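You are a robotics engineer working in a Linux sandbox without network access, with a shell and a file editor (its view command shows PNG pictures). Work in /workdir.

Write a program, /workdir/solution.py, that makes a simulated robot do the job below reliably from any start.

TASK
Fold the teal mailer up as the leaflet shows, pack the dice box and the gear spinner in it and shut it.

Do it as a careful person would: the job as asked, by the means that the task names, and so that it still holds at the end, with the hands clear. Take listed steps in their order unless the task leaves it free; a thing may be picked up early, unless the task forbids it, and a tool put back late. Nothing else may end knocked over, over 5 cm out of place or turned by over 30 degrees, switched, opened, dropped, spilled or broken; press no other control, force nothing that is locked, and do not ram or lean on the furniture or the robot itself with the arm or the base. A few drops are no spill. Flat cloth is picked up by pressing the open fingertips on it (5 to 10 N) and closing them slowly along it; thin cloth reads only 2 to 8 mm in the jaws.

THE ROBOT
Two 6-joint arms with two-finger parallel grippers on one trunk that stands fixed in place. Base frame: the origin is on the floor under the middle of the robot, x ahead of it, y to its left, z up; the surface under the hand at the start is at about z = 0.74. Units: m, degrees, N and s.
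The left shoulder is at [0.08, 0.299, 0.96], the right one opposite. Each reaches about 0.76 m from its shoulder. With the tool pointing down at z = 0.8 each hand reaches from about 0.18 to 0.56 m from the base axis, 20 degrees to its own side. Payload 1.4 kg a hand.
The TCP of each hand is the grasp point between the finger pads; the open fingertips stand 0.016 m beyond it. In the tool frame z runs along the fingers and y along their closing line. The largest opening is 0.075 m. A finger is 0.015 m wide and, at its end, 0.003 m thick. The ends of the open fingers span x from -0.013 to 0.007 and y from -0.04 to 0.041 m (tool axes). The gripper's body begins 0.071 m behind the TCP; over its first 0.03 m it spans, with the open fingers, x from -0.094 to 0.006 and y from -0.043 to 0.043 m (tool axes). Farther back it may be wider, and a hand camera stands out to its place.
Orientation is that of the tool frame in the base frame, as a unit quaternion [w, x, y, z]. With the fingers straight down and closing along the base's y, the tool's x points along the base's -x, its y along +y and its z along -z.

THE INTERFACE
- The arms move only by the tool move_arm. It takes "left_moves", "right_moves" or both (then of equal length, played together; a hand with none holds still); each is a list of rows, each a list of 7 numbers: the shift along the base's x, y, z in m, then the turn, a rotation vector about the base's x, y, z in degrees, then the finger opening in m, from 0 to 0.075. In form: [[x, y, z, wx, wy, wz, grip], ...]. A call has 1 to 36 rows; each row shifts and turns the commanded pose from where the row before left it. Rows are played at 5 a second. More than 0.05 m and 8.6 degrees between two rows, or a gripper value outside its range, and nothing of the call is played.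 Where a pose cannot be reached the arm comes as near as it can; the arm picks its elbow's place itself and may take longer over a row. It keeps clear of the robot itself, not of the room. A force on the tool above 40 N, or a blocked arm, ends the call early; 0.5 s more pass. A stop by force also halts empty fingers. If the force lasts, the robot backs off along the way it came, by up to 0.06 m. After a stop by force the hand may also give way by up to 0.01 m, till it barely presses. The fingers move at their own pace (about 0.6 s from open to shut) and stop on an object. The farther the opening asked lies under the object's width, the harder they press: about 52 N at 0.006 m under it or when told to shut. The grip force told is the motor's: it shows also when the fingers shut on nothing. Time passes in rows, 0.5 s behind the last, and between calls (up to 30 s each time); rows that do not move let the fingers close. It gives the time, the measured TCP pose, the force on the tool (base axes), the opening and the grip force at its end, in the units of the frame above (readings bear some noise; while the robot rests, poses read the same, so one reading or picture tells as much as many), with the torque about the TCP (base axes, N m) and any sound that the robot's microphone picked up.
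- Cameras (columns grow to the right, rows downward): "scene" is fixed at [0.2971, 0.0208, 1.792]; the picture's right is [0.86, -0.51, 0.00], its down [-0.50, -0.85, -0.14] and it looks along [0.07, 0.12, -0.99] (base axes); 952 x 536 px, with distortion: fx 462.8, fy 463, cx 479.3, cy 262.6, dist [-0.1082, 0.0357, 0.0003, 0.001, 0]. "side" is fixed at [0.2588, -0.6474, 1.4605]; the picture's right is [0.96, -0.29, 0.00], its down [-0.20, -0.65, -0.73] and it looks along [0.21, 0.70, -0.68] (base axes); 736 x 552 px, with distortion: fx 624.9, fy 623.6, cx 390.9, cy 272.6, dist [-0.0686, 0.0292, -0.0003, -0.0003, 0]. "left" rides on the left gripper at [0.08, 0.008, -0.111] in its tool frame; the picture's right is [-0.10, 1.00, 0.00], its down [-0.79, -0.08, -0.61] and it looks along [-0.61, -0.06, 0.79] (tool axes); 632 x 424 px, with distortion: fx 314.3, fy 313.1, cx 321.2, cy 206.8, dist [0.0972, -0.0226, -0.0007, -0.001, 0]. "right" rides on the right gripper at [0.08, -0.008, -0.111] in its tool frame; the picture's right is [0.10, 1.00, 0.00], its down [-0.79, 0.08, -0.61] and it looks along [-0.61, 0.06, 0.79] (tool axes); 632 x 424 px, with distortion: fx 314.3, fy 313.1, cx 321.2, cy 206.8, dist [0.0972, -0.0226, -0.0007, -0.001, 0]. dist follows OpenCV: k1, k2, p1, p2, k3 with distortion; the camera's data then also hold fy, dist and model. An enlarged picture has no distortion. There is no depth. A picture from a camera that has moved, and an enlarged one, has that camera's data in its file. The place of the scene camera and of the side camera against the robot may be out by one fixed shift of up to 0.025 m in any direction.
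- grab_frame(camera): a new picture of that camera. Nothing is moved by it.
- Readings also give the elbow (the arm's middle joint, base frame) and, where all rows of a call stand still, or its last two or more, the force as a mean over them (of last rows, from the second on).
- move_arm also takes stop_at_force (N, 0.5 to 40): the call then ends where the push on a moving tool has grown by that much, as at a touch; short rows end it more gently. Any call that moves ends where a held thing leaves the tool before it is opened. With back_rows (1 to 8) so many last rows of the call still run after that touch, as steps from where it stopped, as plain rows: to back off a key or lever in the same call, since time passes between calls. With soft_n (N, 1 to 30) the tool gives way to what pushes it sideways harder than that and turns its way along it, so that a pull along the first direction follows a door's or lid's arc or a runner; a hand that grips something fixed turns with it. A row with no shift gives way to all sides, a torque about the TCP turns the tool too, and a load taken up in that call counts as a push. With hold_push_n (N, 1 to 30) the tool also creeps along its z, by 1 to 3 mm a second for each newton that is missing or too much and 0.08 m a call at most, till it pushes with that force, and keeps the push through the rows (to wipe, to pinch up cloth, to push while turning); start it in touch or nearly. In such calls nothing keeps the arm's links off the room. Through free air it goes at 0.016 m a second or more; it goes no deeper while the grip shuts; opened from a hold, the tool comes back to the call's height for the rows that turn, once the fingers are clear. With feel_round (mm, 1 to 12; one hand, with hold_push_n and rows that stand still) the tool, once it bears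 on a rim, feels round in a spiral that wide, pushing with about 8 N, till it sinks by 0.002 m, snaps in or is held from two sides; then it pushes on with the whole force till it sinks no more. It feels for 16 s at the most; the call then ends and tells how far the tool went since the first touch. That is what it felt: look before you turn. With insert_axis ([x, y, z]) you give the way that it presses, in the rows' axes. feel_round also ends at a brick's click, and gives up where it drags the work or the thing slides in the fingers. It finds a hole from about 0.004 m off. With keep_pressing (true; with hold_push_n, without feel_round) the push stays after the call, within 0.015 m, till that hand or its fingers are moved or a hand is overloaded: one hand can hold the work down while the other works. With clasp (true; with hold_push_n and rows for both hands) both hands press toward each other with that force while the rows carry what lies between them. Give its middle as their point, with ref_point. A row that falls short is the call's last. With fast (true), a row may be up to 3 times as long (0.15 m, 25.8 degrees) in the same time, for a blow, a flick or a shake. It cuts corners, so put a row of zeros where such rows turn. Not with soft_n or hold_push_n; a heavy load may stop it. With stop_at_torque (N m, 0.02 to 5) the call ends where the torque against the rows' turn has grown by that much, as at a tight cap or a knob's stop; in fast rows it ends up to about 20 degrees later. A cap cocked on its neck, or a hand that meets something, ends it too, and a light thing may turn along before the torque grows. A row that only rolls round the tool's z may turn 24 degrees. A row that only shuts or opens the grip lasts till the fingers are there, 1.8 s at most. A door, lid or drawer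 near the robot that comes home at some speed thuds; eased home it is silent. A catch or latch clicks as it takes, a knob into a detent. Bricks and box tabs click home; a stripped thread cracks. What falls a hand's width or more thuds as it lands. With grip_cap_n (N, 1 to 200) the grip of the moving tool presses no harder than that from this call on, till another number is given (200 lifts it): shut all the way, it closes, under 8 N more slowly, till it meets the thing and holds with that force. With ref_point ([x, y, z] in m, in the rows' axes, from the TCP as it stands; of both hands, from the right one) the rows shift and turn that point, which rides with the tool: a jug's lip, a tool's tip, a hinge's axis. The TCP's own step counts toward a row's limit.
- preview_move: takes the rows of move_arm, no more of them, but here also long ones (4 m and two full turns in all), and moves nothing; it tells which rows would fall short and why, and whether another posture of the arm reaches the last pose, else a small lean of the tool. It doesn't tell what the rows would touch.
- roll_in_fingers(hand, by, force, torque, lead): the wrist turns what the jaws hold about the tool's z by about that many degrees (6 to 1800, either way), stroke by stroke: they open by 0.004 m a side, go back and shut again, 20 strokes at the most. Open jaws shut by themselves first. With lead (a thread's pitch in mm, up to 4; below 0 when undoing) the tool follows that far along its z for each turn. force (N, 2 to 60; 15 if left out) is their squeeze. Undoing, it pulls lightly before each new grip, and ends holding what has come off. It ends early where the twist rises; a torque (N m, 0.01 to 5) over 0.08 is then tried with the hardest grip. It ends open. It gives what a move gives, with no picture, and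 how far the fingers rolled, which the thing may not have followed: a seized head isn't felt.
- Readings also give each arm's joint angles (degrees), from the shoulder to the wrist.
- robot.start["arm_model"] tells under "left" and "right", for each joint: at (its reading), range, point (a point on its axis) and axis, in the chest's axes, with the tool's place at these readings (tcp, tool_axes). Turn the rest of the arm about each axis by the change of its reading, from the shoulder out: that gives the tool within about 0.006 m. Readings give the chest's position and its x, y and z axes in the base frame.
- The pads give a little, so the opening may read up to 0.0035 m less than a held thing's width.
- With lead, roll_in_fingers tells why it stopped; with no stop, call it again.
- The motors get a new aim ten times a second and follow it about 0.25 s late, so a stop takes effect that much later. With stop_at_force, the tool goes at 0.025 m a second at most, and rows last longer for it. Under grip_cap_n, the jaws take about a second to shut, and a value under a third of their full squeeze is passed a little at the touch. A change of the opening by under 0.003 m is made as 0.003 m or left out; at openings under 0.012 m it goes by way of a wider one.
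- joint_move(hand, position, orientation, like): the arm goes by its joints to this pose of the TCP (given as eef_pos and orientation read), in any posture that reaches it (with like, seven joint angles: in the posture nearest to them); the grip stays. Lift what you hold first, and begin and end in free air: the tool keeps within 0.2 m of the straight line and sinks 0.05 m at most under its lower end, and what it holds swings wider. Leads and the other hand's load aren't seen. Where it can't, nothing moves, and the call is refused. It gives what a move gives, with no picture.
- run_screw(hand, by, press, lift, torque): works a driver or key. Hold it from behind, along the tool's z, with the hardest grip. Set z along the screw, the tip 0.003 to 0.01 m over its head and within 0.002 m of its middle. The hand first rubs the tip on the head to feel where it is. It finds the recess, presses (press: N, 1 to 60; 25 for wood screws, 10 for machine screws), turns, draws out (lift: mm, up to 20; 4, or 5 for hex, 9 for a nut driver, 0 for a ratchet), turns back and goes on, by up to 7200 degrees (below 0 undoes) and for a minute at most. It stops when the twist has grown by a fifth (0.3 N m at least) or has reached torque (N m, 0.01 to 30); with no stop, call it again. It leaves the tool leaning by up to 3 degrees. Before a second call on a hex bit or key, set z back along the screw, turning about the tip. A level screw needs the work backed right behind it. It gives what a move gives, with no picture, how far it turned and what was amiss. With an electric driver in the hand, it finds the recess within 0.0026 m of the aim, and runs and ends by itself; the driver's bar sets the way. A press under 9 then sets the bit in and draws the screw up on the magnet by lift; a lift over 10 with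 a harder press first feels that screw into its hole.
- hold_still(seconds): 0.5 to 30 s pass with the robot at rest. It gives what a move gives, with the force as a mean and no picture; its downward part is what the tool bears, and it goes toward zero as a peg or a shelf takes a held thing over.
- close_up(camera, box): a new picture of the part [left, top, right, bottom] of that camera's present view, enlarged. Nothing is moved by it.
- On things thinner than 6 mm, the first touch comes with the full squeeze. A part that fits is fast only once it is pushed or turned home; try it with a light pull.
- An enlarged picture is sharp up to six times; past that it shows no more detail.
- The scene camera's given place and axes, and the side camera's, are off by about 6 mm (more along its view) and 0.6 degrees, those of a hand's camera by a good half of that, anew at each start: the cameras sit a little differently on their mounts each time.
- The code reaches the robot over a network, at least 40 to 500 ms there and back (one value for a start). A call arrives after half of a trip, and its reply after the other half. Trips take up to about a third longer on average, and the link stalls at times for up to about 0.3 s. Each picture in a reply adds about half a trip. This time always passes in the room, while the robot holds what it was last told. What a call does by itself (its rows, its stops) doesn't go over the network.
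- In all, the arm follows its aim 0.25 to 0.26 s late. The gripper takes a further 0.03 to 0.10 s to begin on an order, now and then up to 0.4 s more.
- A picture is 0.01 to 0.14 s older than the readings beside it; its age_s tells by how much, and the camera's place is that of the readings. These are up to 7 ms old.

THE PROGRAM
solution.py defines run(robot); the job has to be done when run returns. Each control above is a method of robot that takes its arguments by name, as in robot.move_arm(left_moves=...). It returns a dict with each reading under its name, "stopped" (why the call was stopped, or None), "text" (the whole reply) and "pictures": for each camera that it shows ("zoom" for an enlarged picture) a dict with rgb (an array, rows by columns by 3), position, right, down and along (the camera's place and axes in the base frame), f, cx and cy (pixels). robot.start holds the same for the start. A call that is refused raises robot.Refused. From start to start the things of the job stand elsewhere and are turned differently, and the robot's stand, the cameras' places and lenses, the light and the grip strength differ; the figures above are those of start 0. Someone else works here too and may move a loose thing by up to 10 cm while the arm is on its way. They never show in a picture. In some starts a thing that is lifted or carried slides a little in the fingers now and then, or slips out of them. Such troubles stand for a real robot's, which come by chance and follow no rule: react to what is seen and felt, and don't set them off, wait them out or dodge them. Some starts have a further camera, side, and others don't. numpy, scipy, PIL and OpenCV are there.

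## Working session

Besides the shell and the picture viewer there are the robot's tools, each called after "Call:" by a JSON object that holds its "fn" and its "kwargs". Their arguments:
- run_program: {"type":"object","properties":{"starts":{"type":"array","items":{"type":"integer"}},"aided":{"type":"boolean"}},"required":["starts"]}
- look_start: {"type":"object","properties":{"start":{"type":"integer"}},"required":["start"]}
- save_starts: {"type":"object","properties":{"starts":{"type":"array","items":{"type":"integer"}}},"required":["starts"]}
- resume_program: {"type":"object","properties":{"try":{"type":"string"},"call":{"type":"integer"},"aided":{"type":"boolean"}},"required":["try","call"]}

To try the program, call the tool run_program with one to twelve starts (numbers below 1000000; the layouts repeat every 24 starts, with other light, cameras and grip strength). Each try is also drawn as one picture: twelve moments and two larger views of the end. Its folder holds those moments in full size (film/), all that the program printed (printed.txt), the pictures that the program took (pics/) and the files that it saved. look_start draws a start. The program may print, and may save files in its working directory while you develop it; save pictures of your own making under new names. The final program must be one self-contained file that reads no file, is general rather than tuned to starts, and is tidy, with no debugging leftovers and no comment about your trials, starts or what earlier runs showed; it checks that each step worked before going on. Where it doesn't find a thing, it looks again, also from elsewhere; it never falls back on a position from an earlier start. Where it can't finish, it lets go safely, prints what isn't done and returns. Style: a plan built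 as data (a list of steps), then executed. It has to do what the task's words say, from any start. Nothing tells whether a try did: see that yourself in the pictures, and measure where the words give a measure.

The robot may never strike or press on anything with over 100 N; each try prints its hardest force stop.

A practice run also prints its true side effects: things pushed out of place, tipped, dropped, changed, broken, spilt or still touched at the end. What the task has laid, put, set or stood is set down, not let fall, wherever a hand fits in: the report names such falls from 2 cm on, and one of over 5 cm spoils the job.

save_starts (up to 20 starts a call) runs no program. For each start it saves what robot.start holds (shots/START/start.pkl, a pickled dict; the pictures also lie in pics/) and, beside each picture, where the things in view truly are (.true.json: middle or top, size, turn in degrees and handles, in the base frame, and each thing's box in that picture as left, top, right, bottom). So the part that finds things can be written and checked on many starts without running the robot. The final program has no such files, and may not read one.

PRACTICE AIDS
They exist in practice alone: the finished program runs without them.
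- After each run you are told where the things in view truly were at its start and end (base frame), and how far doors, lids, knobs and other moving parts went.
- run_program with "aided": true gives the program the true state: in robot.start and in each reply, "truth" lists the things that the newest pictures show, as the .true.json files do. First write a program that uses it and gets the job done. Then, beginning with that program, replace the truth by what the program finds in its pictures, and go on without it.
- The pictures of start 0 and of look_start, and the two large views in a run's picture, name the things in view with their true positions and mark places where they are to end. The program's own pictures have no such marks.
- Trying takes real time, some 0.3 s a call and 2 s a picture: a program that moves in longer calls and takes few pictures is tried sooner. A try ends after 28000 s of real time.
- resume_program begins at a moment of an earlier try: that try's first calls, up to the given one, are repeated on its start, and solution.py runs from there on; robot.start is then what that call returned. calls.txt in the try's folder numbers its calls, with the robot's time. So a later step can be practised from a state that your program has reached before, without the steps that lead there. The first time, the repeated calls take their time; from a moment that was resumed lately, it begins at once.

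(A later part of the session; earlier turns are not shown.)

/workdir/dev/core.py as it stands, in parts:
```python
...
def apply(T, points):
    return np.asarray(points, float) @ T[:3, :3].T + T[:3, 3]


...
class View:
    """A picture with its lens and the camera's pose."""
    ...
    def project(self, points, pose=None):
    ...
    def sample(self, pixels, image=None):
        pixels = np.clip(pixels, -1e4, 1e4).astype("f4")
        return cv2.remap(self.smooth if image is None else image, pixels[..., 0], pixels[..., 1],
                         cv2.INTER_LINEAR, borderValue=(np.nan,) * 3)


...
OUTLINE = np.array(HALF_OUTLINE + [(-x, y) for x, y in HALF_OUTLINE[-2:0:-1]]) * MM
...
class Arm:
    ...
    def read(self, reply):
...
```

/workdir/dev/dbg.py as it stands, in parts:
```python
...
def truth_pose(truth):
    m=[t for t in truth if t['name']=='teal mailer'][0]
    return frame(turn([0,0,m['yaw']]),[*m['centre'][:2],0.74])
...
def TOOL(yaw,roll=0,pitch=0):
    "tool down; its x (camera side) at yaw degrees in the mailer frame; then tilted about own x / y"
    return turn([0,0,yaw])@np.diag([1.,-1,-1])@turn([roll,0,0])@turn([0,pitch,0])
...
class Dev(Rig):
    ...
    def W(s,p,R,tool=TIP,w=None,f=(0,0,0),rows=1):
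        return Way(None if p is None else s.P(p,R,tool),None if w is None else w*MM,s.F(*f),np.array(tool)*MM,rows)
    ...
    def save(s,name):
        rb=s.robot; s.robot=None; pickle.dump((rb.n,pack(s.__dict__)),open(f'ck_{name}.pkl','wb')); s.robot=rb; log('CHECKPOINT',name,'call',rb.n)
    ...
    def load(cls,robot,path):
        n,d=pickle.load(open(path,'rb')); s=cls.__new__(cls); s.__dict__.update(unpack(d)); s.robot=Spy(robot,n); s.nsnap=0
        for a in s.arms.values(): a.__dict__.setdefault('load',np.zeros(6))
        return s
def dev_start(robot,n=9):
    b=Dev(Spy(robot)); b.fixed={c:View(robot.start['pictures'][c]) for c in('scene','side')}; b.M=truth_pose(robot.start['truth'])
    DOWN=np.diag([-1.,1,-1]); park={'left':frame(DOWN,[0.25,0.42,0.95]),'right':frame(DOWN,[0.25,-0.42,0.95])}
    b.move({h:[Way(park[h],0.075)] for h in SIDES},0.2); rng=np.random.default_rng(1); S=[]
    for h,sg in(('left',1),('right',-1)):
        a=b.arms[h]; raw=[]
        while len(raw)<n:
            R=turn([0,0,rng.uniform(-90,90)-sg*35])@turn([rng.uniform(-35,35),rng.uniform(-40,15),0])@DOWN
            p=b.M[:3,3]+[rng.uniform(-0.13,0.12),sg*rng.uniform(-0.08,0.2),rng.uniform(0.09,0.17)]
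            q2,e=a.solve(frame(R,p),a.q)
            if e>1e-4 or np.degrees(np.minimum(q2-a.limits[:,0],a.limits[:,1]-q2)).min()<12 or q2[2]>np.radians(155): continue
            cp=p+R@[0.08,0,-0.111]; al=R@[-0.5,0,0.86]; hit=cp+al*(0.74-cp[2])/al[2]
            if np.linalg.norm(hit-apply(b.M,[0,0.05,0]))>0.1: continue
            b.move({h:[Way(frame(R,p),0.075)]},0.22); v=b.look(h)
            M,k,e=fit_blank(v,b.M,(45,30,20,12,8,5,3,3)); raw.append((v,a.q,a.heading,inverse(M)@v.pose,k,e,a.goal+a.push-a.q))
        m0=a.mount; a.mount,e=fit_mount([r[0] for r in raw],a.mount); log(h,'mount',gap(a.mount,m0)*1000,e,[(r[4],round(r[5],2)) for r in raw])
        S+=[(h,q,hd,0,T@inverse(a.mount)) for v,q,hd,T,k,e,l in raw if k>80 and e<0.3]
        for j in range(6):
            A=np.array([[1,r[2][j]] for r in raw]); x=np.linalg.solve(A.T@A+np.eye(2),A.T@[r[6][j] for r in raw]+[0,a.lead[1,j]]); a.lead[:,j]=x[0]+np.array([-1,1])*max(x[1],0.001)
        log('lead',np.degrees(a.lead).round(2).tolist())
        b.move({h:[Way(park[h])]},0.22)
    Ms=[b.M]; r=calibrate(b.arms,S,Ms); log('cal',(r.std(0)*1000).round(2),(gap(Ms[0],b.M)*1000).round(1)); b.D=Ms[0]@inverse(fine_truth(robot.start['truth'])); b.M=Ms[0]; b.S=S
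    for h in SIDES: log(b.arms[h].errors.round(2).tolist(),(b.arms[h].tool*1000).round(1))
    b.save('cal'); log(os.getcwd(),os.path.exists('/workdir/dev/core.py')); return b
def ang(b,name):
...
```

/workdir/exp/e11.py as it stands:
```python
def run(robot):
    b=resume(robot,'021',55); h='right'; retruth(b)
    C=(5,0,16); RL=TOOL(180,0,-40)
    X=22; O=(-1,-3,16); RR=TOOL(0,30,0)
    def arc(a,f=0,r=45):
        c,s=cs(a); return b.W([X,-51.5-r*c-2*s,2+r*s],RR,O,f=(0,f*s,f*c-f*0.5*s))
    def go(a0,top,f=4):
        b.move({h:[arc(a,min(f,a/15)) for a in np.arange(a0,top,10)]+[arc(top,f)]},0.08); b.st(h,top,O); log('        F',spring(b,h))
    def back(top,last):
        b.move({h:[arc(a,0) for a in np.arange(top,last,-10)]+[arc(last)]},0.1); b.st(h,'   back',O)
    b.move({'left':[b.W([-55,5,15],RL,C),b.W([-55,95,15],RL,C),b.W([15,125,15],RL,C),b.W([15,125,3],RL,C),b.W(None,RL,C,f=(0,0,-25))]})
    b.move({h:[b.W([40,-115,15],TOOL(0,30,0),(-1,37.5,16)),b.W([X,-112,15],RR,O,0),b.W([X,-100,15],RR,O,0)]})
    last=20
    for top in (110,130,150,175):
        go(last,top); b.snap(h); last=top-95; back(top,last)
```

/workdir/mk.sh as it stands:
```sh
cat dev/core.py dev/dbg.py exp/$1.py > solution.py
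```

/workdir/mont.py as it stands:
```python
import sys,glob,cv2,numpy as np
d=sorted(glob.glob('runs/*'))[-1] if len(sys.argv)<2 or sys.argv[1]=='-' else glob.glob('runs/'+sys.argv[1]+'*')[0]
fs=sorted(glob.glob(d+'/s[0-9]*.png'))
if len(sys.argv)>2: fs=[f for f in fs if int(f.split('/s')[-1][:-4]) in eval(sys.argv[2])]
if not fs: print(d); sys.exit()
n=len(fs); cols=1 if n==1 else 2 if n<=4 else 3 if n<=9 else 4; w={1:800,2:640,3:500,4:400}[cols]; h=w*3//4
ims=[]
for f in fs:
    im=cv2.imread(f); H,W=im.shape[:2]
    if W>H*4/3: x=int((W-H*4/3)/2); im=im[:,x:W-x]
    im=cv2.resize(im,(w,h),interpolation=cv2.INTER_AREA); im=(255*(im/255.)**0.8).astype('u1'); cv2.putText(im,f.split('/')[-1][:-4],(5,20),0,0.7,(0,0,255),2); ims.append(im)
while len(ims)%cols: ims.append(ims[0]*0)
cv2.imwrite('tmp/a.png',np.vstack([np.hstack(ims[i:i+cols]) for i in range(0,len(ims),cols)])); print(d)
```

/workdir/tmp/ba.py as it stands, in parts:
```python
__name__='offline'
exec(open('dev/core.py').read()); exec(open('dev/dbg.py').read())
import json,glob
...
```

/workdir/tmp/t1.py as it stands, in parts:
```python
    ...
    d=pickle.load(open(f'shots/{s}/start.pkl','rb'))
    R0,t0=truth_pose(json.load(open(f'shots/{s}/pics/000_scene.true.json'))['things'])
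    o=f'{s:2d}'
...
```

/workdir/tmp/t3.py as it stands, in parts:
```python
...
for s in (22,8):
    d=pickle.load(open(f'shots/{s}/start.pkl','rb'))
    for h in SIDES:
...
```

```bash
cd /workdir && d=$(python3 mont.py) && cut -c1-190 $d/log.txt
```

```text
58 110 r at [ 31.6 -67.2  45.8] err [  9.6 -29.2   1.5] F [  1. -16.  16.] w 2.4 fw=68 lfe=-1 | 380,38,0 y-84 t0
        F [ -0.2  13.  -11. ]
59   snap 1 fw=68 lfe=-1 | 380,38,0 y-84 t0
60    back r at [ 30.2 -82.7  38.8] err [ 7.7 13.1 26.1] F [ 4. -2. 11.] w 2.4 fw=53 lfe=-1 | 380,38,0 y-84 t0
61 130 r at [ 31.6 -65.4  46. ] err [  9.7 -41.4   9.5] F [  2. -19.  22.] w 2.6 fw=70 lfe=-1 | 380,38,0 y-84 t0
        F [  0.3  16.4 -17.3]
62   snap 2 fw=70 lfe=-1 | 380,38,0 y-84 t0
63    back r at [ 30.6 -80.7  40.4] err [ 8.1  9.1 13.6] F [ 4. -1.  4.] w 2.4 fw=56 lfe=-1 | 380,38,0 y-84 t0
64 150 r at [ 32.1 -63.1  45.5] err [ 10.2 -49.6  21. ] F [  2. -21.  30.] w 2.9 fw=72 lfe=-1 | 380,38,0 y-84 t0
        F [  0.5  19.7 -24.4]
65   snap 3 fw=72 lfe=-1 | 380,38,0 y-84 t0
66    back r at [ 31.1 -77.4  42.1] err [9.1 1.5 3.2] F [ 0. -0.  2.] w 2.4 fw=58 lfe=-1 | 380,38,0 y-84 t0
   !! 67 move_arm stopped in row 13 (right hand): the force on the tool passed its limit at 41 N (the readings are from after the stop); the commanded pose is now the measured one stops so f
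67 175 r at [ 36.4 -68.3  47.7] err [ 0.  0. -0.] F [-0. -0.  1.] w 2.4 fw=69 lbe=1 lfe=-1 lwing=1 | 380,34,1 y-84 t1
        F [-0.1 -0.   0. ]
68   snap 4 bw=1 fw=69 lbe=1 lfe=-1 lwing=1 | 380,35,1 y-84 t1
   !! 69 move_arm  stops so far: 1, the hardest at 41 N
69    back r at [ 25.2 -32.2  53.1] err [ 3.1 29.2  6.8] F [-2.  7. -0.] w 2.4 bw=6 fw=46 lbe=1 lfe=-1 lid=1 rbe=1 row=1 rwing=1 | 427,52,9 y-82 t7
```

View /workdir/tmp/a.png

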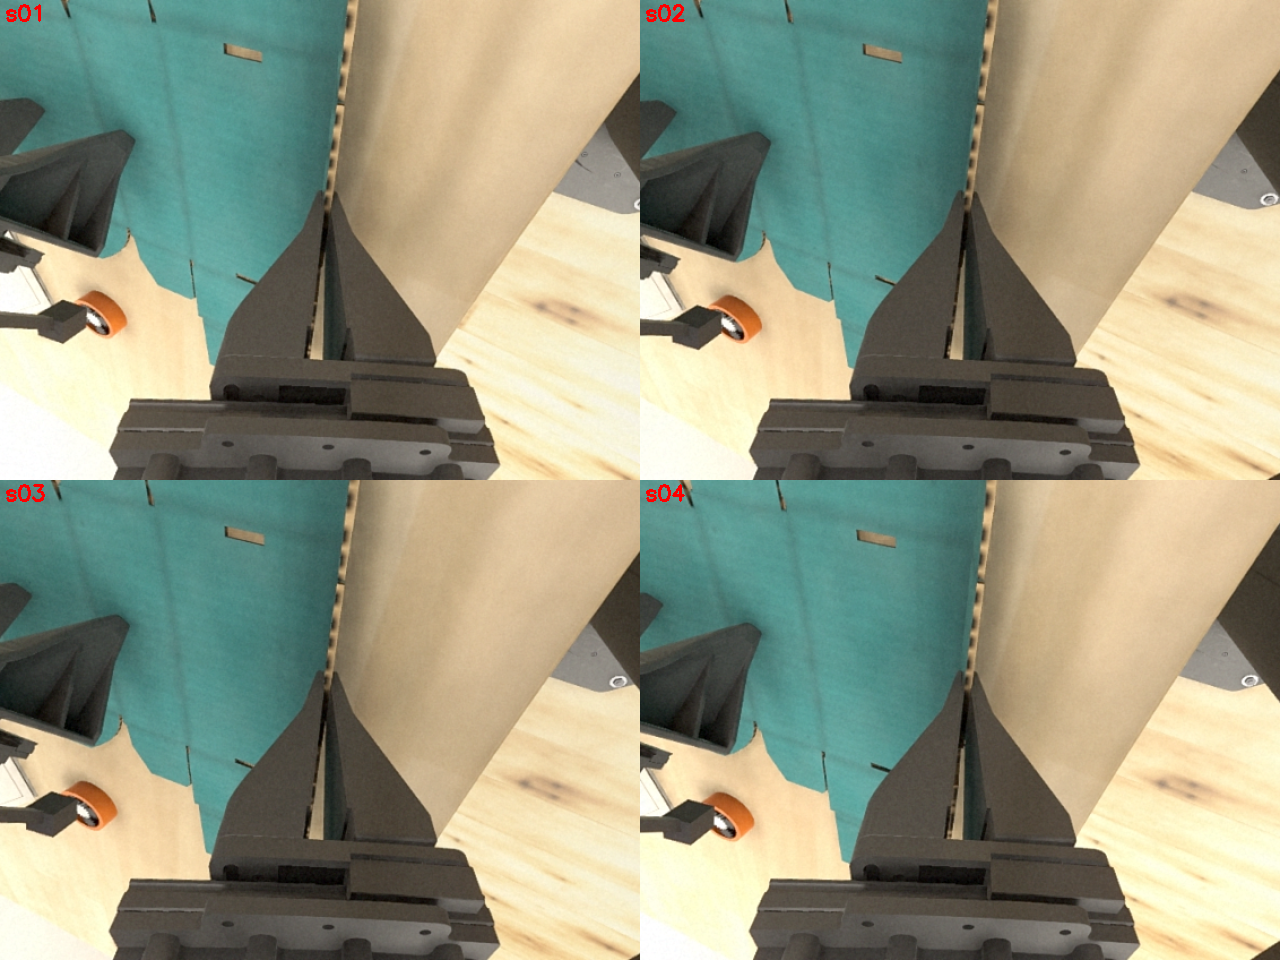

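```bash
cd /workdir && python3 - <<'E'
s=open('exp/e11.py').read()
s=s.replace("b.W([40,-115,15],TOOL(0,30,0),(-1,37.5,16)),b.W([X,-112,15],RR,O,0),","b.W([40,-135,15],TOOL(0,30,0),(-1,37.5,16)),b.W([40,-155,15],TOOL(0,0,0),(-1,37.5,16)),b.W([X,-125,20],TOOL(0,0,0),(-1,0,16),0,rows=5),b.W([X,-112,15],RR,O,0),")
s=s.replace("b.W([40,-155,15],TOOL(0,0,0),(-1,37.5,16))","b.W([40,-150,65],TOOL(0,0,0),(-1,37.5,16)),b.W([X,-125,65],TOOL(0,0,0),(-1,0,16),0,rows=5)")
open('exp/e11.py','w').write(s)
E
sh mk.sh e11
```

```text
(no output)
```

Call:
{"fn": "resume_program", "kwargs": {"try": "021_start22", "call": 55, "aided": true}}

```text
start 22: the program ran to its end; ended at 157 s after 14 calls; force stops 0; side effects: order box front is still touched; order box back is still touched; order box lid is still touched; picture: runs/023_start22/film.png
truly, at the start (base frame, m): teal mailer middle [0.38, 0.037, 0.741], turned -85.0 degrees; dice box middle [0.351, -0.26, 0.749], turned 95.0 degrees; teal mailer inside top [0.384, 0.037, 0.743], turned -85.0 degrees; gear spinner middle [0.537, 0.261, 0.748], turned 26.0 degrees; teal mailer right inner wall middle [0.397, -0.143, 0.741], turned to -0.0 degrees (shut 90.0, open 0.0); teal mailer right wall top middle [0.394, -0.11, 0.741], turned to -0.0 degrees (shut 90.0, open 0.0); teal mailer right outer wall middle [0.391, -0.076, 0.741], turned to -0.0 degrees (shut 90.0, open 0.0); teal mailer right front ear middle [0.309, -0.072, 0.741], turned to -0.0 degrees (shut 90.0, open 0.0); teal mailer right back ear middle [0.47, -0.058, 0.741], turned to 0.0 degrees (shut 90.0, open 0.0); teal mailer front wall middle [0.299, 0.03, 0.741], turned to 0.0 degrees (shut 90.0, open 0.0); teal mailer right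 lid wing middle [0.551, -0.042, 0.741], turned to 0.0 degrees (shut 90.0, open 0.0); teal mailer back wall middle [0.462, 0.045, 0.741], turned to -0.0 degrees (shut 90.0, open 0.0); teal mailer lid middle [0.542, 0.052, 0.741], turned to -0.0 degrees (shut 90.0, open 0.0); teal mailer left inner wall middle [0.364, 0.217, 0.741], turned to -0.0 degrees (shut 90.0, open 0.0); teal mailer left front ear middle [0.291, 0.132, 0.741], turned to -0.0 degrees (shut 90.0, open 0.0); teal mailer left outer wall middle [0.37, 0.151, 0.741], turned to -0.0 degrees (shut 90.0, open 0.0)
truly, at the end (base frame, m): teal mailer middle [0.381, 0.038, 0.742], turned -84.0 degrees; dice box middle [0.351, -0.26, 0.749], turned 95.0 degrees; teal mailer inside top [0.385, 0.038, 0.743], turned -84.0 degrees; gear spinner middle [0.537, 0.261, 0.748], turned 26.0 degrees; teal mailer front wall middle [0.325, 0.032, 0.771], turned to 82.0 degrees (shut 90.0, open 0.0); teal mailer lid middle [0.542, 0.055, 0.741], turned to 0.0 degrees (shut 90.0, open 0.0); teal mailer back wall middle [0.463, 0.046, 0.741], turned to 0.0 degrees (shut 90.0, open 0.0); teal mailer right front ear middle [0.335, -0.07, 0.77], turned to -3.0 degrees (shut 90.0, open 0.0); teal mailer right lid wing middle [0.552, -0.039, 0.742], turned to 0.1 degrees (shut 90.0, open 0.0); teal mailer right back ear middle [0.471, -0.056, 0.742], turned to 0.0 degrees (shut 90.0, open 0.0); teal mailer left lid wing middle [0.533, 0.148, 0.742], turned to 0.1 degrees (shut 90.0, open 0.0); teal mailer tuck flap middle [0.619, 0.063, 0.741], turned to 0.0 degrees (shut 90.0, open 0.0); teal mailer left back ear middle [0.45, 0.148, 0.742], turned to 0.0 degrees (shut 90.0, open 0.0); teal mailer right outer wall middle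 [0.393, -0.076, 0.742], turned to 0.0 degrees (shut 90.0, open 0.0); teal mailer left front ear middle [0.314, 0.134, 0.77], turned to -3.0 degrees (shut 90.0, open 0.0); teal mailer right wall top middle [0.396, -0.109, 0.742], turned to 0.0 degrees (shut 90.0, open 0.0)
truly, parts that move: teal mailer right inner wall turns from 90 (shut) to 0 (open) degrees: -0 at the start, -0 to -0 on the way, 0 at the end; teal mailer right wall top turns from 90 (shut) to 0 (open) degrees: -0 at the start, -0 to -0 on the way, 0 at the end; teal mailer right outer wall turns from 90 (shut) to 0 (open) degrees: -0 at the start, -0 to 0.3 on the way, 0 at the end; teal mailer right front ear turns from 90 (shut) to 0 (open) degrees: -0 at the start, -10 to -0 on the way, -3 at the end; teal mailer right back ear turns from 90 (shut) to 0 (open) degrees: 0 at the start, 0 to 0 on the way, 0 at the end; teal mailer front wall turns from 90 (shut) to 0 (open) degrees: 0 at the start, 0 to 142.8 on the way, 82 at the end; teal mailer right lid wing turns from 90 (shut) to 0 (open) degrees: 0 at the start, 0 to 0.1 on the way, 0.1 at the end; teal mailer back wall turns from 90 (shut) to 0 (open) degrees: -0 at the start, -0 to 0.6 on the way, 0 at the end
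```

```bash
cd /workdir && d=$(python3 mont.py) && cut -c1-190 $d/log.txt
```

```text
58 110 r at [ 19.4 -41.8  37.9] err [-2.6 -3.8 -6.4] F [ 1. -6.  1.] w 0.0 fw=106 lfe=-1 | 381,38,1 y-84 t1
        F [ 0.5  3.4 -0.8]
59   snap 1 fw=106 lfe=-1 | 381,38,1 y-84 t1
60    back r at [ 23.7 -96.9  12.7] err [ 1.2 -1.1  0. ] F [-0.  0.  1.] w 0.0 fw=55 lfe=-1 | 381,38,1 y-84 t0
61 130 r at [ 21.5 -28.5  30.5] err [-0.4 -4.5 -6. ] F [ 2. -5.  3.] w 0.0 fw=131 lfe=-1 | 381,38,0 y-84 t0
        F [ 0.4  2.8 -2.1]
62   snap 2 fw=131 lfe=-1 | 381,38,0 y-84 t0
63    back r at [ 23.5 -90.3  27.2] err [ 1.  -0.5  0.4] F [ 0. -0.  0.] w 0.0 fw=67 lfe=-1 | 381,38,1 y-84 t0
64 150 r at [ 20.  -21.9  28.6] err [-1.9 -8.4  4.1] F [ 2. -7.  8.] w 0.0 fw=139 lfe=-4 rfe=-4 | 381,38,0 y-84 t0
        F [ 0.4  5.3 -7.7]
65   snap 3 fw=139 lfe=-4 rfe=-4 | 381,38,0 y-84 t0
66    back r at [ 24.5 -80.9  36.7] err [ 2.5 -2.  -2.2] F [-2.  1.  0.] w 0.0 fw=74 lfe=-1 rfe=-1 | 381,38,1 y-84 t0
67 175 r at [ 20.2 -19.6  26.2] err [ -1.7 -12.8  20.3] F [  2. -12.  18.] w 0.0 fw=142 lfe=-9 rfe=-9 | 381,38,0 y-84 t0
        F [ -0.3   9.8 -15.7]
68   snap 4 fw=143 lfe=-10 rfe=-10 | 381,38,0 y-84 t0
69    back r at [ 21.8 -60.6  46. ] err [-0.3  0.7 -0.3] F [-1.  2. -1.] w 0.0 fw=82 lfe=-3 rfe=-3 | 381,38,1 y-84 t0
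```

```bash
cd /workdir
cat > tmp/top.py <<'E'
__name__='offline'
exec(open('dev/core.py').read()); exec(open('dev/dbg.py').read())
import json
ims=[]
for s in range(24):
    st=pickle.load(open(f'shots/{s}/start.pkl','rb')); v=View(st['pictures']['scene'])
    tr=json.load(open(f'shots/{s}/pics/000_scene.true.json'))['things']
    X,Y=np.meshgrid(np.arange(1.0,0.1,-0.0036),np.arange(0.58,-0.58,-0.0036),indexing='ij')
    im=np.nan_to_num(v.sample(v.project(np.stack([X,Y,0*X+0.74],-1)))).astype('u1').copy()
    px=lambda x,y:(int((0.58-y)/0.0036),int((1.0-x)/0.0036))
    for x in (0.2,0.4,0.6,0.8): cv2.line(im,px(x,0.58),px(x,-0.58),(255,255,0),1)
    cv2.line(im,px(0.1,0),px(1,0),(255,255,0),1)
    M=truth_pose(tr); P=apply(M,np.c_[OUTLINE,0*OUTLINE[:,0]]); cv2.polylines(im,[np.array([px(*p[:2]) for p in P])],True,(255,0,0),1)
    cv2.putText(im,str(s),(3,16),0,0.6,(255,0,0),2); ims.append(im)
Image.fromarray(np.vstack([np.hstack(ims[i:i+6]) for i in range(0,24,6)])).save('tmp/b.png')
E
python3 tmp/top.py; python3 -c "import mujoco" ; nproc; free -g | head -2
```

```text
2
               total        used        free      shared  buff/cache   available
Mem:               3           0           3           0           0           3
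```

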